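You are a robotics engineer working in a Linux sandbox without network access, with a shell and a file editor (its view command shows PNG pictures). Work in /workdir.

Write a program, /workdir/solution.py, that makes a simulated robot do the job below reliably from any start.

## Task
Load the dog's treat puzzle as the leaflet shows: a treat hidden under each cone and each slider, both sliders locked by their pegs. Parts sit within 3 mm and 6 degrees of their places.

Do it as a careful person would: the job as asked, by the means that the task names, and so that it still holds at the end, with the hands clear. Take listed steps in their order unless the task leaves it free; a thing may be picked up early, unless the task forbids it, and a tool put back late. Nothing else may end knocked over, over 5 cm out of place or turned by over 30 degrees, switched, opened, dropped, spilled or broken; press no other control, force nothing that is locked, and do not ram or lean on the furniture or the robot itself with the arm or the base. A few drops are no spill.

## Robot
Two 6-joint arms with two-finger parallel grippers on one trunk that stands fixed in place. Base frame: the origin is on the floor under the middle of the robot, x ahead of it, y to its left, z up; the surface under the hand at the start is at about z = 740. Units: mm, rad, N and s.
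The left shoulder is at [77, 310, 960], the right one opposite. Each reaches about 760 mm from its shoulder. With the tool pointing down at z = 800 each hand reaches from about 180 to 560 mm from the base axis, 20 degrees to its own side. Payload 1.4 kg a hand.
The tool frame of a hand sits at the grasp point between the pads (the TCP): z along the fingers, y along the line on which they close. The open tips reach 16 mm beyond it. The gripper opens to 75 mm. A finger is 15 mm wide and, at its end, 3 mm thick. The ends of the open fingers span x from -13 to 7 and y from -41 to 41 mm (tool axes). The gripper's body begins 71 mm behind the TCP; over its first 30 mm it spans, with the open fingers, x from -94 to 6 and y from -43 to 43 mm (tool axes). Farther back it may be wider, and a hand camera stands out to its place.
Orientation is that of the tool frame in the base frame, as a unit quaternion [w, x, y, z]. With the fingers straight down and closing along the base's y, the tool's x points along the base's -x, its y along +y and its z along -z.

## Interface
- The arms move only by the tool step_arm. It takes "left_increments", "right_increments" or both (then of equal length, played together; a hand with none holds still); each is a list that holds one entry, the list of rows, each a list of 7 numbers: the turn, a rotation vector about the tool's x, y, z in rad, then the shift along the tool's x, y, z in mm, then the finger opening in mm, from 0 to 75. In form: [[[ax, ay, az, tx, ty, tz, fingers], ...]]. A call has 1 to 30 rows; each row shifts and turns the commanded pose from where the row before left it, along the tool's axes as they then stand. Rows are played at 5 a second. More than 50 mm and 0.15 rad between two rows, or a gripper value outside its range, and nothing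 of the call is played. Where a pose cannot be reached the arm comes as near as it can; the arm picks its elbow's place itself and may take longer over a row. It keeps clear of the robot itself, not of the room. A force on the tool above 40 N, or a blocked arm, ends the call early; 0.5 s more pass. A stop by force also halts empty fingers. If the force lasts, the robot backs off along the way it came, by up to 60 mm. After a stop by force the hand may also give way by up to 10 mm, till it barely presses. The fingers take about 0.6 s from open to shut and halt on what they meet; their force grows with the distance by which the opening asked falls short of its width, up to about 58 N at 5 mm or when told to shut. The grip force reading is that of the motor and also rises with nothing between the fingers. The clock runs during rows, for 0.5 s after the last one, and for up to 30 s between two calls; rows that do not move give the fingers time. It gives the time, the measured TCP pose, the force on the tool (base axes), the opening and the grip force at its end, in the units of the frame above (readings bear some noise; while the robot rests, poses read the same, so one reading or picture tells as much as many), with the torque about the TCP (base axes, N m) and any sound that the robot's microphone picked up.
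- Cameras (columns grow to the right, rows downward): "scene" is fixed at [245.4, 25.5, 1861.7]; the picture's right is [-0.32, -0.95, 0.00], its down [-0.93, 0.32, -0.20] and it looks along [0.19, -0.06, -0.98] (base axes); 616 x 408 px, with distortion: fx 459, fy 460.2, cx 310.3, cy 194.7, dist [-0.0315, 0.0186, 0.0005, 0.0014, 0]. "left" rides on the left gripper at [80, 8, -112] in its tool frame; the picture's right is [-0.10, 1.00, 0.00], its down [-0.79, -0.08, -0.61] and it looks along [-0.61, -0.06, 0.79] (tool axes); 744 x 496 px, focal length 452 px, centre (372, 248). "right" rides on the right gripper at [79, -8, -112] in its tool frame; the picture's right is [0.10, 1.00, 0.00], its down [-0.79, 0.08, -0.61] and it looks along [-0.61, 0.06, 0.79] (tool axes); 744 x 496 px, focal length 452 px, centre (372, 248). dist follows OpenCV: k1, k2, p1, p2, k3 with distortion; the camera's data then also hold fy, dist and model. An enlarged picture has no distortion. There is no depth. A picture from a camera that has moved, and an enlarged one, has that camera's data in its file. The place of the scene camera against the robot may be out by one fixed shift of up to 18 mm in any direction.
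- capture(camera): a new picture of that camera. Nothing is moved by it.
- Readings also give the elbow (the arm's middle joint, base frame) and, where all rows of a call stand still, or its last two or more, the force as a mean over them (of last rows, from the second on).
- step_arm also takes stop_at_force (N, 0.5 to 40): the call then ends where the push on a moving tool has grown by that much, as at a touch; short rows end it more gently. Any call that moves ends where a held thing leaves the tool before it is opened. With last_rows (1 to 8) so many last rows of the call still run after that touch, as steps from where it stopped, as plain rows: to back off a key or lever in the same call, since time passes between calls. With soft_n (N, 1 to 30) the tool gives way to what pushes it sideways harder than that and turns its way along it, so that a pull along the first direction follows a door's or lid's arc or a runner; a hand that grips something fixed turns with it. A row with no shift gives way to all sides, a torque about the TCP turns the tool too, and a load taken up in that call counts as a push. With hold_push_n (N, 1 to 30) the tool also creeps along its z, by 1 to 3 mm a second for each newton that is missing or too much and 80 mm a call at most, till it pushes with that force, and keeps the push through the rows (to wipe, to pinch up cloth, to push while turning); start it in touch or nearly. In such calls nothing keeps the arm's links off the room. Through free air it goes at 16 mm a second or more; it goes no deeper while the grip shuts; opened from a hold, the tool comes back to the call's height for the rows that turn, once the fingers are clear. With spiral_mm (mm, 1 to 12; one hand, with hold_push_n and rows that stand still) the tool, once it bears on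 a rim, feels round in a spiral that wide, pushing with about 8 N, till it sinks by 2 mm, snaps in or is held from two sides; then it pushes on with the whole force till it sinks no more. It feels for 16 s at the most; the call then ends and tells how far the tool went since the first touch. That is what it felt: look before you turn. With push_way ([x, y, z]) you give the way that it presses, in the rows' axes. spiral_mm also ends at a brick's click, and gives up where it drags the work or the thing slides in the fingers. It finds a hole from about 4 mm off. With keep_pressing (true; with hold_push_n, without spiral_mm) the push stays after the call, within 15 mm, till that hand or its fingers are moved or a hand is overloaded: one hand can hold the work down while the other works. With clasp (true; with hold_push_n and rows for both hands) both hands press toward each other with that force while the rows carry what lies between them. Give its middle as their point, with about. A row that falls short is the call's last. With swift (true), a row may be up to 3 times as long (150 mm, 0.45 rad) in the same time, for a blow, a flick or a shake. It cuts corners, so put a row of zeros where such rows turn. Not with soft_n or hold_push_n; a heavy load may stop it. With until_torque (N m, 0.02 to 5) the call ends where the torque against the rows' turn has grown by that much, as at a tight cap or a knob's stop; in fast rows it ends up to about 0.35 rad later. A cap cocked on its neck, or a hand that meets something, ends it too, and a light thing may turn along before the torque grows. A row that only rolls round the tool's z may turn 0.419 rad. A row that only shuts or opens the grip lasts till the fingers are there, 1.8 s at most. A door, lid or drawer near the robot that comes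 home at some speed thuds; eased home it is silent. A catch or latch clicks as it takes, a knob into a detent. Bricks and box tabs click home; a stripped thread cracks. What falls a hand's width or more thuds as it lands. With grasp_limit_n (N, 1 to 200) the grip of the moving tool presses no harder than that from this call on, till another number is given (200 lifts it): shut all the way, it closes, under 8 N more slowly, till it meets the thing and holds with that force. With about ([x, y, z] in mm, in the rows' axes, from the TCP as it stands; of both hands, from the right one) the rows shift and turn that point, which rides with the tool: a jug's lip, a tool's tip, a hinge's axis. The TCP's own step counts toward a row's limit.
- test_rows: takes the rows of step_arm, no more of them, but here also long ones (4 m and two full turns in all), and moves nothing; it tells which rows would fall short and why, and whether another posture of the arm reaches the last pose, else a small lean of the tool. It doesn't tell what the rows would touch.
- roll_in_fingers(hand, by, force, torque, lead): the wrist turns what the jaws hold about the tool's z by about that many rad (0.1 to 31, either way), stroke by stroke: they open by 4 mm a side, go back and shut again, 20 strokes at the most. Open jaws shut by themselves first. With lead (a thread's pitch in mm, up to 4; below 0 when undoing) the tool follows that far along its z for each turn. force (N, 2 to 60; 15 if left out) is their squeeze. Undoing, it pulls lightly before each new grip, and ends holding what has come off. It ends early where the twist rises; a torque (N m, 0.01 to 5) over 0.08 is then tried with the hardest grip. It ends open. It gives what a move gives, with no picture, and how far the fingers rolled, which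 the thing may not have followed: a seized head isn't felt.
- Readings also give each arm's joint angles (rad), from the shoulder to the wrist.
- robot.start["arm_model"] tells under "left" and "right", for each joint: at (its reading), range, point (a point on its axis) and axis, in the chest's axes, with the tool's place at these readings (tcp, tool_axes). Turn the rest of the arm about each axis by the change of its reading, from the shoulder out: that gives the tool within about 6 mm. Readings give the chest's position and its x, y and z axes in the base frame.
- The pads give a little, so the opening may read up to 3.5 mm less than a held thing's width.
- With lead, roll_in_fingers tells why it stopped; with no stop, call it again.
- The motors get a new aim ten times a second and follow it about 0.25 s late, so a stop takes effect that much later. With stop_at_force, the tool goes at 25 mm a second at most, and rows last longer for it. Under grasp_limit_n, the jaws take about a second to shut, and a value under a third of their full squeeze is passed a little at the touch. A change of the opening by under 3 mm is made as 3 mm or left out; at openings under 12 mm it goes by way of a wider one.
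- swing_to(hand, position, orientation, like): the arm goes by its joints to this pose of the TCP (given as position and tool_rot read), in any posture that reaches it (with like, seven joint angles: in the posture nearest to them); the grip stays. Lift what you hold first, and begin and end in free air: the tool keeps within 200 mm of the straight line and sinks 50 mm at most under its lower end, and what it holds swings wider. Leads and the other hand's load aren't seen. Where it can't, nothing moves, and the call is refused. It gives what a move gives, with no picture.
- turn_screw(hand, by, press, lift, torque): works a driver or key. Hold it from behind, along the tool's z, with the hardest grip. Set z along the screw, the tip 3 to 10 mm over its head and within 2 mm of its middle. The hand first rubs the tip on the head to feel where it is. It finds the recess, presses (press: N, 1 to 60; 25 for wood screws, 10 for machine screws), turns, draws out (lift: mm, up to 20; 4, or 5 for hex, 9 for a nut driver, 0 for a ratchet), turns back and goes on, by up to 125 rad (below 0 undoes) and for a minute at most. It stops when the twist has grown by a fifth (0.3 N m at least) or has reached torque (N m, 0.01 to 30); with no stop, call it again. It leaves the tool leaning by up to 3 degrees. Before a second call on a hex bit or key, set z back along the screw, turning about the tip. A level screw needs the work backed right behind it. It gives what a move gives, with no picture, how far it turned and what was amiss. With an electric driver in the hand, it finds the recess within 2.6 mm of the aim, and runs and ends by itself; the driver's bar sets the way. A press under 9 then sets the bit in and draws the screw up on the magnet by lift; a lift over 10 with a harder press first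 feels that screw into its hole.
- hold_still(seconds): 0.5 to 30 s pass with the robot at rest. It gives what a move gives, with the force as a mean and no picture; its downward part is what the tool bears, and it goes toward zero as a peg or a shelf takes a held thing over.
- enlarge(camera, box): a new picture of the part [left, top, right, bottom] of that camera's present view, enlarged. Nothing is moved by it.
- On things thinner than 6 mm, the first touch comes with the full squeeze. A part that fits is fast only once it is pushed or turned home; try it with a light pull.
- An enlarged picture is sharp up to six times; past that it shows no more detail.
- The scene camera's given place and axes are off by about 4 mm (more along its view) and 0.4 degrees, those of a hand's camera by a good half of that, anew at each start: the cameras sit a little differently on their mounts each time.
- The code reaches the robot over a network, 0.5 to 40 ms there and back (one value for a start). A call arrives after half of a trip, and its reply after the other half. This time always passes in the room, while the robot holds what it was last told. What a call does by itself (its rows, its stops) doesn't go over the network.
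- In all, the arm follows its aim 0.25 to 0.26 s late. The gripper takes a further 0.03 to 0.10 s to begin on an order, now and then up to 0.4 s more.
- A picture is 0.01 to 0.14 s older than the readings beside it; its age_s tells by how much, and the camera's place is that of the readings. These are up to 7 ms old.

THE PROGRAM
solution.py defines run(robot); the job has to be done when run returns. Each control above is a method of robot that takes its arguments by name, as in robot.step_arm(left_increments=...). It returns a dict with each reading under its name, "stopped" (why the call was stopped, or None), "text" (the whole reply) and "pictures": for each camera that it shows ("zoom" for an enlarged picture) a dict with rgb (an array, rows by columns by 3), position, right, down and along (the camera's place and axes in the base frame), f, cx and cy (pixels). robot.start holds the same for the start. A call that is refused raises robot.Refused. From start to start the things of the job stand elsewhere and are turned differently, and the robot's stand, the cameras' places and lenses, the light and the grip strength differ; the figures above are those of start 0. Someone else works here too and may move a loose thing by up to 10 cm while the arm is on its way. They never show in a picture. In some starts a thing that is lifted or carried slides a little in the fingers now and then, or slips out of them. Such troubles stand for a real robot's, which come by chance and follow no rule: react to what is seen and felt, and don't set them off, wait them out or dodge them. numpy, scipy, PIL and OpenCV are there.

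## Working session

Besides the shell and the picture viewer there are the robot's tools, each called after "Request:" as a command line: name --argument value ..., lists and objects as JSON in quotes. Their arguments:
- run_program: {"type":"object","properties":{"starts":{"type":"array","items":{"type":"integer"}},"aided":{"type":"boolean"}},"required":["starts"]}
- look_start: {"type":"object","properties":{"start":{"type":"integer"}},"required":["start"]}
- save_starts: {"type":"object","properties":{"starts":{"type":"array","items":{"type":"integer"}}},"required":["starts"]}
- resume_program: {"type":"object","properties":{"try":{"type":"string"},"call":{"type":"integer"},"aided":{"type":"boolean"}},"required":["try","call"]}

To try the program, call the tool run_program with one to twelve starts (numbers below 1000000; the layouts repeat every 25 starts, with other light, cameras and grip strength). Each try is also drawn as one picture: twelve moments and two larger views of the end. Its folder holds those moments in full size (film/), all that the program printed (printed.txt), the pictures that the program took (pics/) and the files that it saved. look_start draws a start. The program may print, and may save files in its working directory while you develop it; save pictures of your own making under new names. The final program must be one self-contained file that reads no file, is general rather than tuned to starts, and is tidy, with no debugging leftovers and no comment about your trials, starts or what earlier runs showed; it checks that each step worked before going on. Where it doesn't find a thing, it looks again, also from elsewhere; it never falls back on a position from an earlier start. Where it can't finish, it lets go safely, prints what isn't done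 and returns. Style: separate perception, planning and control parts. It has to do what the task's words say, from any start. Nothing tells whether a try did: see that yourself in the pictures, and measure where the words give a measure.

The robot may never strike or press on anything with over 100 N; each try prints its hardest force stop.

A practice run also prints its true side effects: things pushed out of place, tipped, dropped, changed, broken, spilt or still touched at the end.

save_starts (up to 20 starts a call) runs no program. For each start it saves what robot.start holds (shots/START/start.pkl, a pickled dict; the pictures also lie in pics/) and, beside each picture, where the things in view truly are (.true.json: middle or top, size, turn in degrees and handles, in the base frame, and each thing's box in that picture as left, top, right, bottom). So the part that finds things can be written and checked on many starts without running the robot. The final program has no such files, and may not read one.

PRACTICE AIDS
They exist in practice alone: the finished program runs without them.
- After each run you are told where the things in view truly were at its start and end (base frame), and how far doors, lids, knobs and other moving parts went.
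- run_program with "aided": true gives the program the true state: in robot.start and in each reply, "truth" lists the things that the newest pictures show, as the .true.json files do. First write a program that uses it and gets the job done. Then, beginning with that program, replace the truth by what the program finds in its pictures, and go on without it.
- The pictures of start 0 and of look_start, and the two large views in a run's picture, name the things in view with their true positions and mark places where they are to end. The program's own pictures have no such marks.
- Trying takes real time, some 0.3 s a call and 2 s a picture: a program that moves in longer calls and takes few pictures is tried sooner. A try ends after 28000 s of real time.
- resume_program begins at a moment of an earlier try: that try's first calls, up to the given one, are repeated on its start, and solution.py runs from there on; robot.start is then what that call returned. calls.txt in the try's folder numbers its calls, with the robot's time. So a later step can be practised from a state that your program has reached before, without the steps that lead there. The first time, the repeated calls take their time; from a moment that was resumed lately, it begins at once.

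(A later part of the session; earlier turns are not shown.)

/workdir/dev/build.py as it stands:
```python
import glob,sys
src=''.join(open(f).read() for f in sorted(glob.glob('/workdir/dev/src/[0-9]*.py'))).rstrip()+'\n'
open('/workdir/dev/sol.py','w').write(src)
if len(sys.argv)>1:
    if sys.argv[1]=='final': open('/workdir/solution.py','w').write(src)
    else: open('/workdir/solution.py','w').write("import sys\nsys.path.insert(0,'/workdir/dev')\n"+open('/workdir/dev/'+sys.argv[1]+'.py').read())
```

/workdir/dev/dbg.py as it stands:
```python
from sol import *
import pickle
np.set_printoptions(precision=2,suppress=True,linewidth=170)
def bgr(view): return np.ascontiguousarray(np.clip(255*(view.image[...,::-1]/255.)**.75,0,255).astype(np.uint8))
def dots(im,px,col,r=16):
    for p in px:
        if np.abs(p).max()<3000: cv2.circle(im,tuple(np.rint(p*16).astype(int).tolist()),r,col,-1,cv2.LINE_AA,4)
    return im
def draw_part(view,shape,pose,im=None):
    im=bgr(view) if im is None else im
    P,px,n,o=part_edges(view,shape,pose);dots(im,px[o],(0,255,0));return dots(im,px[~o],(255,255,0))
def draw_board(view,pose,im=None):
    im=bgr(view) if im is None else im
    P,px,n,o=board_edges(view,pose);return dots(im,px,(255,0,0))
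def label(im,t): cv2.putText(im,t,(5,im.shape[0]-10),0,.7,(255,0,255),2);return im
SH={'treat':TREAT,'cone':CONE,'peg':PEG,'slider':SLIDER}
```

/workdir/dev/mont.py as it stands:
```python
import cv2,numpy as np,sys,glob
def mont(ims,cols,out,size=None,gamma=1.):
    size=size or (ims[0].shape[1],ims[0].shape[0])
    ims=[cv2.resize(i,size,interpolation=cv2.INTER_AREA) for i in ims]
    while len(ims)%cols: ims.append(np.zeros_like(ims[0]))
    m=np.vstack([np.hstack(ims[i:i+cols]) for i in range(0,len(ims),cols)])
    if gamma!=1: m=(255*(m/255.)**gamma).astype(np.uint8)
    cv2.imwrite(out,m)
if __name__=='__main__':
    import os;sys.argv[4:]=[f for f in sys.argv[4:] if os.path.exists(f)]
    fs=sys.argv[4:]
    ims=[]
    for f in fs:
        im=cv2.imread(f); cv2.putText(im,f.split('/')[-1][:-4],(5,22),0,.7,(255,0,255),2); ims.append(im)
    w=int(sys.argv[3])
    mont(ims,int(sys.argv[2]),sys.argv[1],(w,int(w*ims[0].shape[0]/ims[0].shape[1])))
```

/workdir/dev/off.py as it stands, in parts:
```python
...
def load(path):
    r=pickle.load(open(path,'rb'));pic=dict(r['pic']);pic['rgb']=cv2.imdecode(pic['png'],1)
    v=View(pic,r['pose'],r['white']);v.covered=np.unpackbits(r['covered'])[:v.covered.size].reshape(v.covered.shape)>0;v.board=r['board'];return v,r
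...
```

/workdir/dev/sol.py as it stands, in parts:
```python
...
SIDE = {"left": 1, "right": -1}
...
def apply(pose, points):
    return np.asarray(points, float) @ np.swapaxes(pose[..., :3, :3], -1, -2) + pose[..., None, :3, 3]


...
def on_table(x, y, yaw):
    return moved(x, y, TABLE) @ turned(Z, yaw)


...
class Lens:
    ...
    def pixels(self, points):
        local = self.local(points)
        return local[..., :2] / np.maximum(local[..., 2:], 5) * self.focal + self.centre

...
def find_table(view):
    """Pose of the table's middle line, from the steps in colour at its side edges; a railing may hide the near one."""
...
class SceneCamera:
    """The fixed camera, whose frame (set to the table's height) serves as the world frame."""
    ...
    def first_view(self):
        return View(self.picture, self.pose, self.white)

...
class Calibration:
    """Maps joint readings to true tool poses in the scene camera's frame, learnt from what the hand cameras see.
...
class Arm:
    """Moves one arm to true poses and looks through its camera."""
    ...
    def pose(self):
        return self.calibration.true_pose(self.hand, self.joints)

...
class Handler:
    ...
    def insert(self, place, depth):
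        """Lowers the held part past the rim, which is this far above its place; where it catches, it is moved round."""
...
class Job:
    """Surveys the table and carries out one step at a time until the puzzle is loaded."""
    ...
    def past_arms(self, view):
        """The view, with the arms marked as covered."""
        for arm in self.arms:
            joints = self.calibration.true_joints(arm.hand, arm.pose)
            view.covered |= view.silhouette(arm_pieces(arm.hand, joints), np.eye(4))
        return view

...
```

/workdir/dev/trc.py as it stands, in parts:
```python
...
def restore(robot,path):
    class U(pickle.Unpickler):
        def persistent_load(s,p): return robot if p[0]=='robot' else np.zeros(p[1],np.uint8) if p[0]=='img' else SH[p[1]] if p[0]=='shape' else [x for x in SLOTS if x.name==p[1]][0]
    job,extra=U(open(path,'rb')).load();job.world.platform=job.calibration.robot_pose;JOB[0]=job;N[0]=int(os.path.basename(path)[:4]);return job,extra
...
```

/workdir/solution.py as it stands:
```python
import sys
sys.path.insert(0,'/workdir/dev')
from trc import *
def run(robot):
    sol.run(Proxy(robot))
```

View /tmp/m.png

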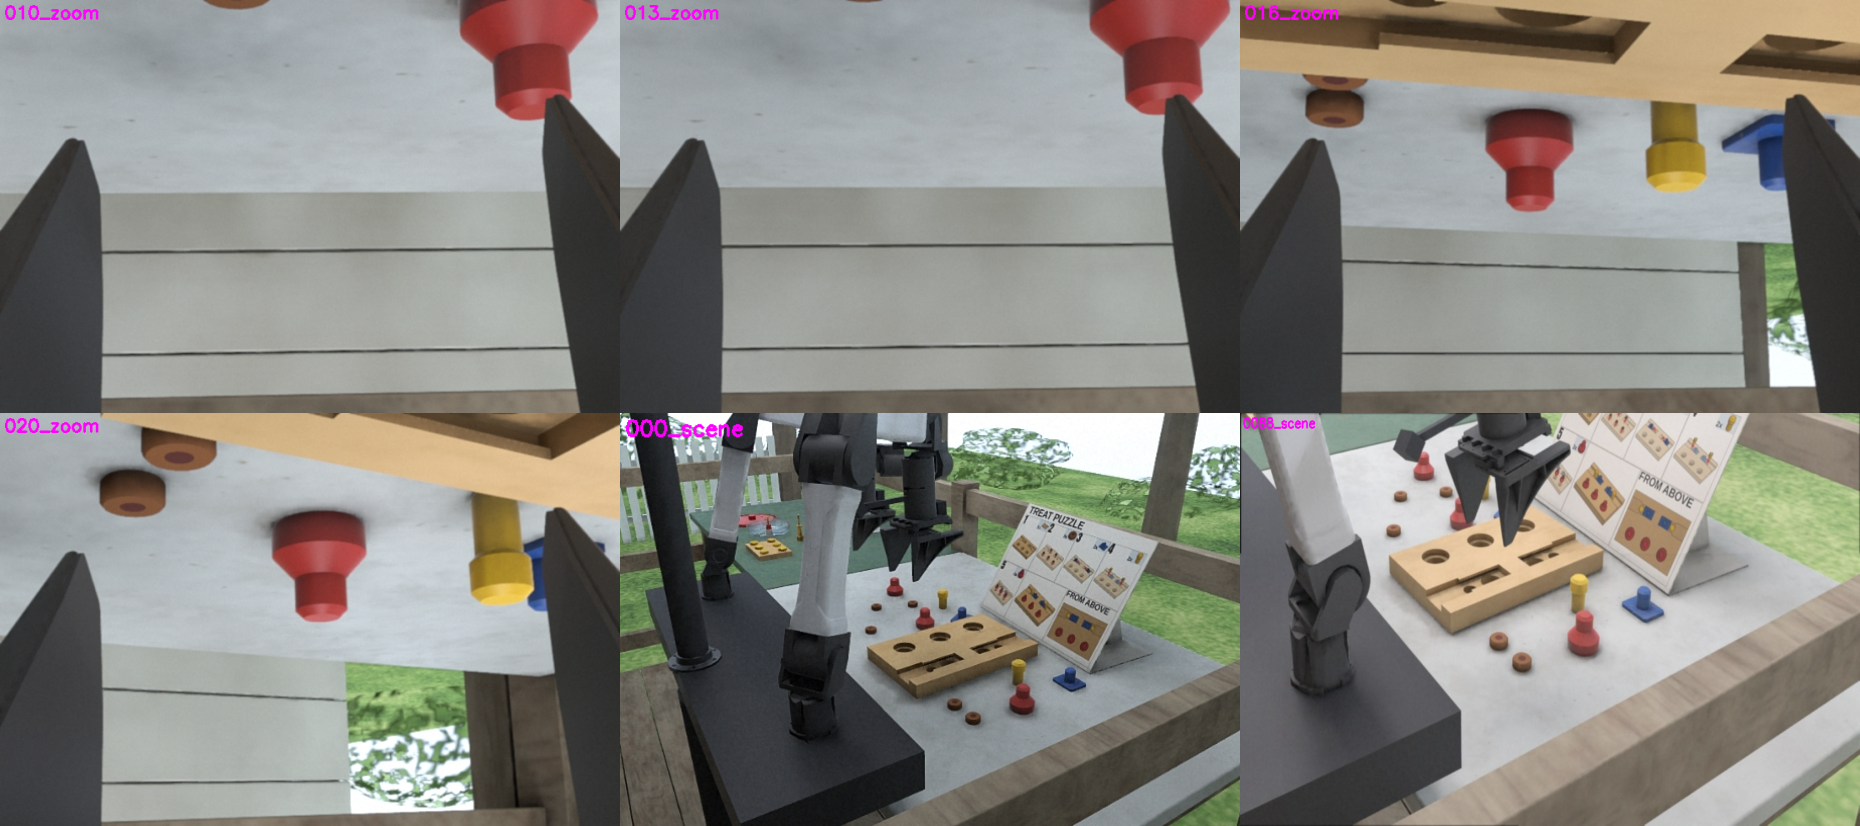

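```bash
cd /workdir/dev; python3 build.py; cat trc.py | head -150; ls ../runs | grep -E "start(22|47)$"; ls ../runs/059_start47/state | head; ls ../shots | tr '\n' ' '
```

```text
"""debug monkeypatches"""
from dbg import *
import sol,time,os
LOG=open('log.txt','w',buffering=1);N=[0];TR=[None];REC={}
D=np.array([57.3,57.3,57.3,1,1,1])
def log(*a): print(f'[{N[0]}]',*a,file=LOG)
class Proxy:
    verbose=0
    def __init__(s,r): s.r=r;s.start=r.start;s.Refused=r.Refused
    def __getattr__(s,name):
        f=getattr(s.r,name)
        def g(**k):
            r=f(**k);N[0]+=1
            if 'truth' in r: TR[0]=r['truth']
            if name=='step_arm':
                h='left' if 'left_increments' in k else 'right';rows=k[h+'_increments'][0]
                o={a:b for a,b in k.items() if 'incr' not in a}
                s.last=f"  step {h[0]} n={len(rows)} t={r['time_s']:.0f} {o or ''} F={np.array(r[h+'_contact_force'])} w={r[h+'_width']} g={r[h+'_grasp_force']}"+(f" STOP {r['stopped']}" if r['stopped'] else '')
                extra=[l for l in r['text'].split('\n') if not l.startswith(('left','right','time_s','chest'))]
                extra+=[l for l in r['text'].split('\n') if 'out of reach' in l]
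                if extra: log('  TEXT',' / '.join(extra)[:400])
                if getattr(s,'verbose',0): log(r['text'],[k for k in r])
            return r
        return g
def wrap(obj,name,after=None,before=None):
    f=getattr(obj,name)
    def g(*a,**k):
        if before: before(*a,**k)
        r=f(*a,**k)
        if after: after(r,*a,**k)
        return r
    setattr(obj,name,g)
os.makedirs('d',exist_ok=True)
def sv(name,im): cv2.imwrite(f'd/{N[0]:04d}_{name}.jpg',im,[1,88])
def rec(kind,view,**k):
    pickle.dump(dict(kind=kind,n=N[0],pic=view.pic,pose=view.pose,white=view.white,covered=np.packbits(view.covered),board=view.board,**k),open(f'd/{N[0]:04d}_{kind}.pkl','wb'))
def a_view(r,self,picture,pose,white): self.pic={k:picture[k] for k in ('f','cx','cy')};self.pic['png']=cv2.imencode('.png',picture['rgb'])[1];self.white=white
wrap(View,'__init__',a_view)
wrap(Arm,'play',lambda r,s,*a,**k:log(s.robot.last,'lag',(s.reading-s.command)[:3,3],'q',np.degrees(s.joints).round()))
def a_part(f,view,shape,guess,doubt,*a,**k):
    if QUIET[0]: return
    log(f' fit {shape.name} {f.matched}/{f.expected}',change_between(guess,f.pose)*D,'at',f.pose[:3,3]);sv(shape.name,label(draw_part(view,shape,f.pose),str(N[0])));rec('part',view,shape=shape.name,guess=guess,doubt=doubt,fit=f.pose)
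wrap(sol,'fit_part',a_part)
def a_board(f,view,guess,doubt,*a,**k):
    if view.eye[2]>1200: return
    log(f' fit board {f.matched}/{f.expected}',change_between(guess,f.pose)*D);sv('board',label(draw_board(view,f.pose),str(N[0])));rec('board',view,guess=guess,doubt=doubt,fit=f.pose)
wrap(sol,'fit_board',a_board)
QUIET=[0]
def a_slide(r,v,sh,g,*a):
    if not QUIET[0]: log(' slide',(r.pose-g)[:3,3],round(r.share,2));sv('look',draw_part(v,sh,r.pose));rec('look',v,shape=sh.name,guess=g)
wrap(sol,'slide_onto',a_slide)
def a_search(f,view,shape,guesses,doubt):
    QUIET[0]=0;g=guesses[len(guesses)//2];log(f' SEARCH {shape.name} {f.matched}/{f.expected}',change_between(g,f.pose)*D);sv('search',label(draw_part(view,shape,f.pose),str(N[0])));rec('search',view,shape=shape.name,guesses=guesses,doubt=doubt,fit=f.pose)
wrap(sol,'search_part',a_search,lambda *a:QUIET.__setitem__(0,1))
wrap(sol,'refind_board',lambda f,view,guess:(log(f' refind board {f.matched}/{f.expected}',change_between(guess,f.pose)*D),sv('board',label(draw_board(view,f.pose),str(N[0]))),rec('refind',view,guess=guess,fit=f.pose)))
wrap(sol,'fingertip_shift',lambda r,v,tool,o:(log(' tips',r),sv('tips',bgr(v)),rec('tips',v,tool=tool,opening=o)))
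def tilt(g): return int(round(np.degrees(np.arctan2(-g[2,0],-g[2,2]))))
wrap(Planner,'next_transfer',lambda t,s,*a,**k:log('TRANSFER',t and (t.hand,t.thing.shape.name,t.thing.pose[:3,3],'tilt',tilt(t.grip),t.slot and t.slot.name,round(t.cost,2))))
wrap(Planner,'retrieval',lambda t,s,*a,**k:log('NO RETRIEVAL') if t is None else log('RIGHTING',t.hand,'width',t.width,t.thing.shape.name,t.thing.middle,'lean',np.degrees(lean(t.thing.pose)).round(),'grip tilt',tilt(t.grip),'world tilt',tilt(t.thing.pose@t.grip),'to',t.spot[:3,3],'lean',np.degrees(lean(t.spot)).round(),round(t.cost,2)))
wrap(Handler,'examine',lambda r,s,t,p:log('EXAMINED',s.hand,t.shape.name,t.middle,'axis',t.pose[:3,2],t in s.world.loose))
def a_held(r,s,*a,**k):
    if s.held is None: return
    h=s.held.pose;p=s.arm.pose@h;o=''
    if s.board is not None: b=inverse(s.board)@p;o=f'on board {b[:3,3]} axis {b[:2,2]*57.3} yaw {np.degrees(heading(b)):.1f}'
    log('  held',h[:3,3],'ax',h[:3,2],o)
wrap(Handler,'check_held',a_held)
def truth_on_board():
    T=TR[0] or [];b=[t for t in T if 'board' in t['name']]
    if not b: return
    B=on_table(*b[0]['centre'][:2],np.radians(b[0]['yaw']));o=[]
    for t in T:
        p=apply(inverse(B),[t['centre']])[0]
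        if t is not b[0] and abs(p[0])<170 and abs(p[1])<110: o.append(f"{t['name'].split()[-1]} {p.round(1)} t{t['tilt']}")
    log('  TRUTH board',b[0]['centre'],b[0]['yaw'],'; '.join(o))
def a_survey(r,s,*a,**k):
    w=s.world;log('SURVEY board',w.board[:2,3],np.degrees(heading(w.board)).round(1),[(t.shape.name[0]+('' if t.upright else f'/{np.degrees(lean(t.pose)):.0f}')+'B'*int(t.on_board),*t.middle[:2].round().astype(int).tolist()) for t in w.loose],'placed',' '.join(f'{x.shape.name[0]}{w.offset(x).round(1)}' for x in w.placed));truth_on_board()
wrap(Job,'survey',a_survey)
def odd():
    o=[(t['name'].split()[-1],t['centre'],t['tilt']) for t in TR[0] or [] if t.get('tilt',0)>8]
    if o: log('  TILTED',o)
wrap(Job,'survey',lambda *a:odd())
wrap(SceneCamera,'look',lambda v,s,p:(sv('scene',bgr(v)),rec('scene',v)))
wrap(Handler,'look_around',lambda r,s,p:log('LOOK_AROUND',s.hand,p[:3,3],[(t.shape.name[0],*t.pose[:3,3].round().astype(int).tolist()) for t in s.world.loose]))
for n in ('pick','place','set_down','release','align','insert','slide','centre_treat','reach_slider','let_go','seat'): wrap(Handler,n,before=lambda s,*a,n=n,**k:log(n.upper()))
_init=Setback.__init__
def _sb(s,*a): log('SETBACK',*a);_init(s,*a)
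Setback.__init__=_sb
def ready(job,hands):
    for h in hands:
        for k in range(3):
            job.park();job.survey()
            try: job.calibrate(h);break
            except Setback: pass

wrap(Arm,'stir',before=lambda s,r:log('STIR',r))

JOB=[None]
wrap(Job,'__init__',lambda r,s,*a:JOB.__setitem__(0,s))
class Pk(pickle.Pickler):
    def persistent_id(s,o):
        if isinstance(o,Proxy): return ('robot',0)
        if isinstance(o,Slot): return ('slot',o.name)
        if isinstance(o,Shape): return ('shape',o.name)
        if isinstance(o,np.ndarray) and o.ndim==3 and o.dtype==np.uint8: return ('img',o.shape)
def snap(tag,*extra):
    os.makedirs('state',exist_ok=True);Pk(open(f'state/{N[0]:04d}_{tag}.pkl','wb')).dump((JOB[0],extra))
def restore(robot,path):
    class U(pickle.Unpickler):
        def persistent_load(s,p): return robot if p[0]=='robot' else np.zeros(p[1],np.uint8) if p[0]=='img' else SH[p[1]] if p[0]=='shape' else [x for x in SLOTS if x.name==p[1]][0]
    job,extra=U(open(path,'rb')).load();job.world.platform=job.calibration.robot_pose;JOB[0]=job;N[0]=int(os.path.basename(path)[:4]);return job,extra
wrap(Job,'step',before=lambda s:snap('step'))
wrap(Handler,'place',before=lambda s,slot:snap('place',s,slot),after=lambda r,s,slot:snap('placed',s,slot))

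def a_seat(f,view,slot,place):
    shape=slot.shape
    b=inverse(view.board)@f.pose;cov=coverage(view,shape,f.pose);who='scene' if view.eye[2]>1200 else 'hand'
    log(f' seated {who} {shape.name} {f.matched}/{f.expected} score {f.score:.0f} cov {cov:.2f}',b[:3,3],np.degrees(heading(b)).round(1));
    if who=='hand': sv('seat'+who,label(draw_part(view,shape,f.pose,draw_board(view,view.board)),str(N[0])));rec('seat'+who,view,shape=shape.name,slot=slot.name,place=place,fit=f.pose)
wrap(sol,'fit_seated',a_seat)
wrap(Planner,'stroking',lambda r,s,slot:log('STROKING',slot.name,r[0],tilt(r[1]),np.degrees(bearing(r[1])).round()))
wrap(Planner,'sliding',lambda r,s,slot:log('SLIDING',slot.name,r[0],tilt(r[1]),np.degrees(bearing(r[1])).round()))
wrap(sol,'fit_tipped',lambda f,view,slot:(log(f' tipped {f.matched}/{f.expected}',apply(inverse(view.board)@f.pose,[(0,0,6)]),f.pose[:3,2]),sv('tipped',label(draw_part(view,TREAT,f.pose),str(N[0])))))
wrap(Handler,'drag',before=lambda s,c,g:log('DRAG',g))
def a_track(r,s):
    if s.arm.opening==0 and not s.held: log('  tip',(inverse(s.board)@s.arm.pose@moved(5.5,0,TIP))[:3,3])
wrap(Handler,'track_board',a_track)
053_start22
059_start47
0000_step.pkl
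0029_step.pkl
0048_step.pkl
0083_step.pkl
0119_step.pkl
0135_step.pkl
0155_step.pkl
0178_place.pkl
0190_placed.pkl
0190_step.pkl
0 1 10 11 110 119 125 126 127 128 129 130 131 132 133 134 135 136 150 151 152 153 154 155 156 157 158 159 160 161 175 176 177 178 179 180 181 182 183 184 185 186 19 2 200 201 202 203 204 205 206 207 208 209 210 211 225 226 227 228 229 230 231 232 233 234 235 236 250 251 252 253 254 255 256 257 258 259 260 261 275 276 277 278 279 280 281 282 283 284 285 286 3 300 301 302 303 304 305 306 307 308 309 310 311 335 360 385 4 44 5 6 69 7 8 9 94 
```

```bash
cd /workdir/dev; cat > /tmp/t1.py <<'E'
import sys,glob,os
sys.path.insert(0,'/workdir/dev');os.chdir('/tmp')
from trc import *
for d in sorted(glob.glob('/workdir/runs/0[45]*_start*'),key=lambda d:(int(d.split('start')[1])%25,d)):
    fs=sorted(glob.glob(d+'/state/*_step.pkl'))
    if len(fs)<3: continue
    try: job,_=restore(None,fs[2])
    except Exception as e: continue
    w=job.world
    print(int(d.split('start')[1])%25,os.path.basename(d),'table',w.table[1,3],'board',w.board[:2,3].round() if w.board is not None else None,'leaflet',None if w.leaflet is None else w.leaflet[:2,3],'eye',job.scene.pose[:3,3].round(),'plat',w.platform[:2,3].round())
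E
python3 /tmp/t1.py 2>&1 | awk '{k=$1; c[k]++; if (c[k]<=3) print}' | cut -c1-170; ls ../shots/44 ../shots/44/pics; python3 -c "
import json;print(json.load(open('/workdir/shots/44/pics/000_scene.true.json')))" | cut -c1-1500
```

```text
0 041_start75 table -100.0 board [505. -92.] leaflet [725. -25.] eye [   8.  -40. 2174.] plat [-6.  9.]
0 043_start100 table -104.0 board [519. -97.] leaflet [740. -30.] eye [ 244. -261. 1736.] plat [8. 5.]
0 050_start150 table -132.0 board [ 503. -108.] leaflet [730. -40.] eye [  79. -880. 1108.] plat [-7. -6.]
1 041_start76 table -112.0 board [ 456. -121.] leaflet [685.  -5.] eye [ 248. -118. 1824.] plat [ 5. -5.]
1 043_start101 table -96.0 board [ 442. -111.] leaflet [670.   5.] eye [ 231. -153. 1814.] plat [-10.   5.]
1 052_start126 table -108.0 board [ 449. -105.] leaflet [680.  10.] eye [ 116. -218. 1839.] plat [-3. 11.]
2 041_start77 table -180.0 board [ 425. -168.] leaflet [ 735. -245.] eye [ 272. -720. 1573.] plat [ -4. -12.]
2 043_start102 table -156.0 board [ 430. -157.] leaflet [ 735. -240.] eye [ 267. -302. 1773.] plat [4. 0.]
2 050_start202 table -184.0 board [ 426. -166.] leaflet [ 740. -245.] eye [ -23. -999. 1686.] plat [-1. -9.]
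3 041_start78 table -48.0 board [ 493. -113.] leaflet [777.5  15. ] eye [ 294. -351. 1749.] plat [ 7. 10.]
3 043_start103 table -60.0 board [ 483. -131.] leaflet [767.5  -7.5] eye [ 228. -258. 1763.] plat [-1. -7.]
3 052_start128 table -40.0 board [ 482. -117.] leaflet [767.5   2.5] eye [ 132.  340. 2140.] plat [-1.  7.]
4 041_start79 table -156.0 board [ 492. -177.] leaflet [725. -90.] eye [ 228. -161. 1853.] plat [-11.   5.]
4 043_start104 table -160.0 board [ 503. -192.] leaflet [ 740. -105.] eye [ 202. -229. 1881.] plat [ 4. -7.]
4 052_start129 table -152.0 board [ 500. -182.] leaflet [735. -90.] eye [ 210. -365. 1847.] plat [-1.  2.]
5 041_start80 table -100.0 board [ 398. -116.] leaflet [ 630. -170.] eye [  16.  636. 1995.] plat [-22.  -1.]
5 043_start105 table -96.0 board [ 414. -104.] leaflet [ 645. -155.] eye [ 137.   94. 1844.] plat [-6. 13.]
5 051_start130 table -104.0 board [ 424. -112.] leaflet [ 645. -160.] eye [  94.   70. 1822.] plat [4. 3.]
6 041_start81 table -152.0 board [ 440. -151.] leaflet [ 745. -165.] eye [ 158. -319. 1829.] plat [ 5. 14.]
6 043_start106 table -160.0 board [ 438. -165.] leaflet [ 745. -170.] eye [ 257. -773. 1547.] plat [ 2. -1.]
6 052_start131 table -148.0 board [ 434. -160.] leaflet [ 735.  -172.5] eye [ 219.  -73. 1881.] plat [0. 3.]
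7 041_start82 table -204.0 board [ 474. -206.] leaflet [ 710. -165.] eye [ 176. -350. 1870.] plat [-8.  1.]
7 043_start107 table -204.0 board [ 502. -203.] leaflet [ 740. -165.] eye [ 125.  -67. 1883.] plat [18.  2.]
7 050_start157 table -204.0 board [ 474. -216.] leaflet [ 712.5 -170. ] eye [   67. -1199.  1598.] plat [-9. -9.]
8 041_start83 table 0.0 board [544. -10.] leaflet [700. -95.] eye [ 258.  -82. 1833.] plat [ 7. -1.]
8 043_start108 table 0.0 board [525.  -6.] leaflet [680.  -92.5] eye [  55.   81. 2146.] plat [-11.   2.]
8 052_start133 table -12.0 board [533. -16.] leaflet [ 685. -100.] eye [ 216. -201. 1803.] plat [-3. -6.]
9 041_start84 table -60.0 board [ 494. -111.] leaflet [710.  -5.] eye [ 112.  -38. 2215.] plat [-4. -7.]
9 043_start109 table -56.0 board [ 499. -110.] leaflet [715.  -5.] eye [  12.   78. 1816.] plat [ 0. -6.]
9 050_start259 table -64.0 board [502. -98.] leaflet [720.   5.] eye [ 191. -360. 1771.] plat [2. 5.]
10 041_start85 table -56.0 board [631. -71.] leaflet [790. -50.] eye [ 244. -246. 1792.] plat [8. 1.]
10 043_start110 table -52.0 board None leaflet [790. -35.] eye [ 182. -826. 1098.] plat [0. 0.]
10 050_start110 table -52.0 board [627. -62.] leaflet [790. -30.] eye [ 182. -826. 1099.] plat [4. 7.]
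11 041_start86 table -152.0 board [ 460. -162.] leaflet [ 720.  -142.5] eye [ 114. -193. 2231.] plat [-9.  7.]
11 043_start111 table -156.0 board [ 472. -161.] leaflet [ 735. -140.] eye [ 217. -412. 1801.] plat [5. 6.]
11 052_start136 table -156.0 board [ 473. -169.] leaflet [ 732.5 -147.5] eye [ 264. -406. 1793.] plat [5. 0.]
12 058_start12 table -156.0 board [ 502. -183.] leaflet [ 760. -210.] eye [ 302. -329. 1834.] plat [-3. -2.]
12 059_start37 table -156.0 board [ 500. -182.] leaflet [ 760. -210.] eye [ 217.   56. 1851.] plat [-6. -1.]
13 059_start38 table -196.0 board [ 430. -193.] leaflet [ 720. -200.] eye [-134. -878. 1112.] plat [ 4. -3.]
14 059_start39 table -152.0 board [ 447. -155.] leaflet [752.5 -72.5] eye [ 357.  582. 1689.] plat [-10.  -6.]
15 059_start40 table -44.0 board [504. -40.] leaflet [765. -90.] eye [ 322. -230. 1827.] plat [-3. 10.]
16 059_start41 table -108.0 board [ 542. -160.] leaflet [ 750. -100.] eye [ 308. -206. 1835.] plat [6. 1.]
17 059_start42 table -148.0 board [ 498. -136.] leaflet [ 727.5 -217.5] eye [  66.   92. 1819.] plat [-3.  9.]
18 059_start43 table -212.0 board [ 507. -251.] leaflet [ 725. -195.] eye [  81. -134. 1798.] plat [ 6. -5.]
19 058_start19 table -224.0 board [ 445. -221.] leaflet [ 772.5 -187.5] eye [ 280. -508. 1774.] plat [ 4. -6.]
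19 058_start194 table -184.0 board [ 446. -199.] leaflet [ 772.5 -167.5] eye [ 290.  -86. 1909.] plat [ 4. 15.]
19 058_start44 table -228.0 board [ 439. -224.] leaflet [ 767.5 -192.5] eye [ 222. -375. 1799.] plat [ 0. -9.]
20 059_start45 table -196.0 board [ 513. -196.] leaflet [ 765. -145.] eye [ 274.  182. 1837.] plat [-5. 11.]
21 059_start46 table -104.0 board [444. -75.] leaflet [ 720. -135.] eye [  62. -205. 2230.] plat [ 8. -1.]
22 059_start47 table -288.0 board [474. -41.] leaflet [695. -40.] eye [-145. -931. 1304.] plat [ 3. 14.]
23 059_start48 table -96.0 board [525. -92.] leaflet [ 725. -120.] eye [ 238. -372. 1765.] plat [-4.  6.]
../shots/44:
pics
start.pkl

../shots/44/pics:
000_left.json
000_left.png
000_left.true.json
000_right.json
000_right.png
000_right.true.json
000_scene.json
000_scene.png
000_scene.true.json
{'time_s': 0.0, 'things': [{'name': 'puzzle board', 'centre': [439.0, -213.0, 756.0], 'size': [320.0, 200.0, 33.0], 'yaw': -174.0, 'tilt': 0, 'foot_top_z': [740.0, 773.0], 'box': [243, 173, 412, 350]}, {'name': 'round dog treat', 'centre': [377.0, 14.0, 746.0], 'size': [28.0, 28.0, 12.0], 'yaw': -103.0, 'tilt': 0, 'foot_top_z': [740.0, 752.0], 'box': [229, 202, 241, 216]}, {'name': 'round dog treat', 'centre': [446.0, 60.0, 746.0], 'size': [28.0, 28.0, 12.0], 'yaw': -112.0, 'tilt': 0, 'foot_top_z': [740.0, 752.0], 'box': [237, 168, 250, 181]}, {'name': 'round dog treat', 'centre': [373.0, 88.0, 746.0], 'size': [28.0, 28.0, 12.0], 'yaw': -44.0, 'tilt': 0, 'foot_top_z': [740.0, 752.0]}, {'name': 'round dog treat', 'centre': [446.0, -441.0, 746.0], 'size': [28.0, 28.0, 12.0], 'yaw': -53.0, 'tilt': 0, 'foot_top_z': [740.0, 752.0], 'box': [406, 325, 421, 340]}, {'name': 'round dog treat', 'centre': [520.0, -545.0, 746.0], 'size': [28.0, 28.0, 12.0], 'yaw':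 -139.0, 'tilt': 0, 'foot_top_z': [740.0, 752.0], 'box': [468, 334, 484, 349]}, {'name': 'puzzle cone', 'centre': [536.0, -24.0, 764.0], 'size': [48.0, 48.0, 48.0], 'yaw': -118.0, 'tilt': 0, 'foot_top_z': [740.0, 788.0], 'box': [287, 160, 308, 182]}, {'name': 'puzzle cone', 'centre': [533.0, 141.0, 764.0], 'size': [48.0, 48.0, 48.0], 'yaw': -86.0, 'tilt': 0, 'foot_top_z': [740.0, 788.0], 'box': [236, 115, 257, 138]}, {'name': 'puzzle cone', 'centre': [626.0, -581.0, 764.0], 'size': [48.0, 48.0, 48.0], 'yaw': -146.0, 'tilt': 0, 'f
```

Request:
save_starts --starts '[47,412,413,414,415,416,417,418,420,421,422,423,437,438,439,440,441,442,443,445]'

```text
shots/47: start.pkl, pics/000_scene.true.json, pics/000_right.true.json, pics/000_left.true.json
shots/412: start.pkl, pics/000_scene.true.json, pics/000_right.true.json, pics/000_left.true.json
shots/413: start.pkl, pics/000_scene.true.json, pics/000_right.true.json, pics/000_left.true.json
shots/414: start.pkl, pics/000_scene.true.json, pics/000_right.true.json, pics/000_left.true.json
shots/415: start.pkl, pics/000_scene.true.json, pics/000_right.true.json, pics/000_left.true.json
shots/416: start.pkl, pics/000_scene.true.json, pics/000_right.true.json, pics/000_left.true.json
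shots/417: start.pkl, pics/000_scene.true.json, pics/000_right.true.json, pics/000_left.true.json
shots/418: start.pkl, pics/000_scene.true.json, pics/000_right.true.json, pics/000_left.true.json
shots/420: start.pkl, pics/000_scene.true.json, pics/000_right.true.json, pics/000_left.true.json
shots/421: start.pkl, pics/000_scene.true.json, pics/000_right.true.json, pics/000_left.true.json
shots/422: start.pkl, pics/000_scene.true.json, pics/000_right.true.json, pics/000_left.true.json
shots/423: start.pkl, pics/000_scene.true.json, pics/000_right.true.json, pics/000_left.true.json
shots/437: start.pkl, pics/000_scene.true.json, pics/000_right.true.json, pics/000_left.true.json
shots/438: start.pkl, pics/000_scene.true.json, pics/000_right.true.json, pics/000_left.true.json
shots/439: start.pkl, pics/000_scene.true.json, pics/000_right.true.json, pics/000_left.true.json
shots/440: start.pkl, pics/000_scene.true.json, pics/000_right.true.json, pics/000_left.true.json
shots/441: start.pkl, pics/000_scene.true.json, pics/000_right.true.json, pics/000_left.true.json
shots/442: start.pkl, pics/000_scene.true.json, pics/000_right.true.json, pics/000_left.true.json
shots/443: start.pkl, pics/000_scene.true.json, pics/000_right.true.json, pics/000_left.true.json
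shots/445: start.pkl, pics/000_scene.true.json, pics/000_right.true.json, pics/000_left.true.json
```

Request:
save_starts --starts '[446,447,448,462,463,464,465,466,467,468,470,471,472,473,487,488,489,490,491,492]'

```text
shots/446: start.pkl, pics/000_scene.true.json, pics/000_right.true.json, pics/000_left.true.json
shots/447: start.pkl, pics/000_scene.true.json, pics/000_right.true.json, pics/000_left.true.json
shots/448: start.pkl, pics/000_scene.true.json, pics/000_right.true.json, pics/000_left.true.json
shots/462: start.pkl, pics/000_scene.true.json, pics/000_right.true.json, pics/000_left.true.json
shots/463: start.pkl, pics/000_scene.true.json, pics/000_right.true.json, pics/000_left.true.json
shots/464: start.pkl, pics/000_scene.true.json, pics/000_right.true.json, pics/000_left.true.json
shots/465: start.pkl, pics/000_scene.true.json, pics/000_right.true.json, pics/000_left.true.json
shots/466: start.pkl, pics/000_scene.true.json, pics/000_right.true.json, pics/000_left.true.json
shots/467: start.pkl, pics/000_scene.true.json, pics/000_right.true.json, pics/000_left.true.json
shots/468: start.pkl, pics/000_scene.true.json, pics/000_right.true.json, pics/000_left.true.json
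shots/470: start.pkl, pics/000_scene.true.json, pics/000_right.true.json, pics/000_left.true.json
shots/471: start.pkl, pics/000_scene.true.json, pics/000_right.true.json, pics/000_left.true.json
shots/472: start.pkl, pics/000_scene.true.json, pics/000_right.true.json, pics/000_left.true.json
shots/473: start.pkl, pics/000_scene.true.json, pics/000_right.true.json, pics/000_left.true.json
shots/487: start.pkl, pics/000_scene.true.json, pics/000_right.true.json, pics/000_left.true.json
shots/488: start.pkl, pics/000_scene.true.json, pics/000_right.true.json, pics/000_left.true.json
shots/489: start.pkl, pics/000_scene.true.json, pics/000_right.true.json, pics/000_left.true.json
shots/490: start.pkl, pics/000_scene.true.json, pics/000_right.true.json, pics/000_left.true.json
shots/491: start.pkl, pics/000_scene.true.json, pics/000_right.true.json, pics/000_left.true.json
shots/492: start.pkl, pics/000_scene.true.json, pics/000_right.true.json, pics/000_left.true.json
```

Request:
save_starts --starts '[493,495,496,497,498,512,513,514,515,516,517,518,520,521,522,523,537,538,539,540]'

```text
shots/493: start.pkl, pics/000_scene.true.json, pics/000_right.true.json, pics/000_left.true.json
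shots/495: start.pkl, pics/000_scene.true.json, pics/000_right.true.json, pics/000_left.true.json
shots/496: start.pkl, pics/000_scene.true.json, pics/000_right.true.json, pics/000_left.true.json
shots/497: start.pkl, pics/000_scene.true.json, pics/000_right.true.json, pics/000_left.true.json
shots/498: start.pkl, pics/000_scene.true.json, pics/000_right.true.json, pics/000_left.true.json
shots/512: start.pkl, pics/000_scene.true.json, pics/000_right.true.json, pics/000_left.true.json
shots/513: start.pkl, pics/000_scene.true.json, pics/000_right.true.json, pics/000_left.true.json
shots/514: start.pkl, pics/000_scene.true.json, pics/000_right.true.json, pics/000_left.true.json
shots/515: start.pkl, pics/000_scene.true.json, pics/000_right.true.json, pics/000_left.true.json
shots/516: start.pkl, pics/000_scene.true.json, pics/000_right.true.json, pics/000_left.true.json
shots/517: start.pkl, pics/000_scene.true.json, pics/000_right.true.json, pics/000_left.true.json
shots/518: start.pkl, pics/000_scene.true.json, pics/000_right.true.json, pics/000_left.true.json
shots/520: start.pkl, pics/000_scene.true.json, pics/000_right.true.json, pics/000_left.true.json
shots/521: start.pkl, pics/000_scene.true.json, pics/000_right.true.json, pics/000_left.true.json
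shots/522: start.pkl, pics/000_scene.true.json, pics/000_right.true.json, pics/000_left.true.json
shots/523: start.pkl, pics/000_scene.true.json, pics/000_right.true.json, pics/000_left.true.json
shots/537: start.pkl, pics/000_scene.true.json, pics/000_right.true.json, pics/000_left.true.json
shots/538: start.pkl, pics/000_scene.true.json, pics/000_right.true.json, pics/000_left.true.json
shots/539: start.pkl, pics/000_scene.true.json, pics/000_right.true.json, pics/000_left.true.json
shots/540: start.pkl, pics/000_scene.true.json, pics/000_right.true.json, pics/000_left.true.json
```

Request:
save_starts --starts '[541,542,543,545,546,547,548,562,563,564,565,566,567,568,570,571,572,573,597,622]'

```text
shots/541: start.pkl, pics/000_scene.true.json, pics/000_right.true.json, pics/000_left.true.json
shots/542: start.pkl, pics/000_scene.true.json, pics/000_right.true.json, pics/000_left.true.json
shots/543: start.pkl, pics/000_scene.true.json, pics/000_right.true.json, pics/000_left.true.json
shots/545: start.pkl, pics/000_scene.true.json, pics/000_right.true.json, pics/000_left.true.json
shots/546: start.pkl, pics/000_scene.true.json, pics/000_right.true.json, pics/000_left.true.json
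shots/547: start.pkl, pics/000_scene.true.json, pics/000_right.true.json, pics/000_left.true.json
shots/548: start.pkl, pics/000_scene.true.json, pics/000_right.true.json, pics/000_left.true.json
shots/562: start.pkl, pics/000_scene.true.json, pics/000_right.true.json, pics/000_left.true.json
shots/563: start.pkl, pics/000_scene.true.json, pics/000_right.true.json, pics/000_left.true.json
shots/564: start.pkl, pics/000_scene.true.json, pics/000_right.true.json, pics/000_left.true.json
shots/565: start.pkl, pics/000_scene.true.json, pics/000_right.true.json, pics/000_left.true.json
shots/566: start.pkl, pics/000_scene.true.json, pics/000_right.true.json, pics/000_left.true.json
shots/567: start.pkl, pics/000_scene.true.json, pics/000_right.true.json, pics/000_left.true.json
shots/568: start.pkl, pics/000_scene.true.json, pics/000_right.true.json, pics/000_left.true.json
shots/570: start.pkl, pics/000_scene.true.json, pics/000_right.true.json, pics/000_left.true.json
shots/571: start.pkl, pics/000_scene.true.json, pics/000_right.true.json, pics/000_left.true.json
shots/572: start.pkl, pics/000_scene.true.json, pics/000_right.true.json, pics/000_left.true.json
shots/573: start.pkl, pics/000_scene.true.json, pics/000_right.true.json, pics/000_left.true.json
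shots/597: start.pkl, pics/000_scene.true.json, pics/000_right.true.json, pics/000_left.true.json
shots/622: start.pkl, pics/000_scene.true.json, pics/000_right.true.json, pics/000_left.true.json
```

```bash
cd /workdir/dev; cat > tb.py <<'E'
import sys,glob,os,json,pickle
sys.path.insert(0,'/workdir/dev')
from dbg import *
import sol
class R:
    def __init__(s,st): s.start=st
def first(n):
    st=pickle.load(open(f'/workdir/shots/{n}/start.pkl','rb'));r=R(st)
    j=Job.__new__(Job);j.scene,j.calibration=SceneCamera(r),Calibration();j.arms=[Arm(r,h,j.calibration) for h in SIDE]
    v=j.past_arms(j.scene.first_view())
    T=json.load(open(f'/workdir/shots/{n}/pics/000_scene.true.json'))['things']
    b=[t for t in T if 'board' in t['name']]
    return j,v,(b[0]['centre'] if b else None),T
NS=sorted((int(x) for x in os.listdir('/workdir/shots')),key=lambda n:(n%25,n))
if __name__=='__main__':
    out={}
    for n in NS:
        j,v,b,T=first(n)
        out.setdefault(n%25,[]).append((n,int(find_table(v)[1,3]),b))
    for k,l in out.items():
        med=np.median([x[1] for x in l]);b=[x[2] for x in l if x[2]][0]
        print(k,'board',b[:2],'median',med,' '.join(f'{n}:{t-med:.0f}'+('!!' if abs(t-med)>35 else '') for n,t,_ in l))
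E
time python3 tb.py
```

```text
0 board [509.0, -101.0] median -104.0 0:8 125:-4 150:-28 175:-4 200:8 225:4 250:-32 275:0 300:4
1 board [450.0, -116.0] median -108.0 1:-4 126:0 151:8 176:4 201:0 226:-20 251:0 276:-12 301:16
2 board [425.0, -155.0] median -160.0 2:-12 127:0 152:0 177:0 202:-24 227:-8 252:-8 277:4 302:4
3 board [483.0, -124.0] median -60.0 3:0 128:20 153:-4 178:-8 203:-12 228:0 253:12 278:12 303:12
4 board [500.0, -183.0] median -156.0 4:8 129:4 154:0 179:-12 204:20 229:-4 254:4 279:0 304:0
5 board [419.0, -113.0] median -108.0 5:-4 130:4 155:-16 180:0 205:0 230:4 255:12 280:8 305:-8
6 board [434.0, -164.0] median -148.0 6:4 131:0 156:-8 181:-16 206:0 231:8 256:12 281:-20 306:4
7 board [482.0, -205.0] median -204.0 7:-4 132:0 157:0 182:0 207:8 232:12 257:8 282:20 307:0
8 board [535.0, -9.0] median -4.0 8:-4 133:-8 158:0 183:-16 208:0 233:-12 258:16 283:8 308:0
9 board [496.0, -104.0] median -60.0 9:4 134:-16 159:4 184:0 209:0 234:16 259:-4 284:-16 309:8
10 board [619.0, -71.0] median -52.0 10:4 110:0 135:8 160:4 185:-12 210:4 235:12 260:-12 285:4 310:-24 335:-20 360:-4 385:0
11 board [468.0, -167.0] median -156.0 11:8 136:0 161:16 186:-8 211:-12 236:4 261:-12 286:-8 311:12
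12 board [504.0, -181.0] median -152.0 412:4 437:-16 462:4 487:0 512:-12 537:-8 562:8
13 board [425.0, -189.0] median -156.0 413:-16 438:0 463:-12 488:4 513:0 538:20 563:4
14 board [455.0, -148.0] median -156.0 414:20 439:0 464:-12 489:0 514:0 539:8 564:0
15 board [505.0, -49.0] median -52.0 415:-20 440:0 465:0 490:-28 515:0 540:-28 565:24
16 board [533.0, -160.0] median -108.0 416:0 441:4 466:-20 491:4 516:-12 541:12 566:0
17 board [498.0, -145.0] median -156.0 417:8 442:0 467:4 492:-4 517:0 542:20 567:0
18 board [499.0, -245.0] median -204.0 418:8 443:-12 468:-12 493:4 518:-12 543:0 568:4
19 board [439.0, -213.0] median -220.0 19:-4 44:-8 69:12 94:0 119:8
20 board [517.0, -208.0] median -208.0 420:4 445:-12 470:0 495:16 520:-8 545:0 570:-8
21 board [433.0, -73.0] median -108.0 421:-8 446:-4 471:12 496:20 521:0 546:-4 571:16
22 board [469.0, -55.0] median -20.0 47:-268!! 422:-228!! 447:8 472:12 497:12 522:-236!! 547:-292!! 572:20 597:8 622:-8
23 board [527.0, -97.0] median -108.0 423:4 448:-4 473:-4 498:12 523:0 548:-8 573:20
real	0m5.031s
user	0m4.394s
sys	0m0.335s
```

```bash
cd /workdir/dev; cat > /tmp/t2.py <<'E'
import sys;sys.path.insert(0,'/workdir/dev')
from tb import *
ims=[]
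for n in (47,422,522,547,447,497):
    j,v,b,T=first(n);im=cv2.resize(bgr(v),None,fx=1.5,fy=1.5);cov=cv2.resize(v.covered.astype(np.uint8),None,fx=1.5,fy=1.5)>0
    im[cov]=im[cov]*0.6+(0,0,60)
    for m,c in ((find_table(v)[1,3],(0,0,255)),(-12,(0,255,0))):
        p=v.pixels(apply(on_table(0,m,0),[(130,-590,0),(840,-590,0),(840,590,0),(130,590,0)]))*1.5
        cv2.polylines(im,[p.astype(np.int32)],True,c,1)
    cv2.imwrite(f'/tmp/tb{n}.png',im)
E
python3 /tmp/t2.py; python3 mont.py /tmp/m.png 2 920 /tmp/tb{47,422,522,547,447,497}.png
```

```text
(no output)
```

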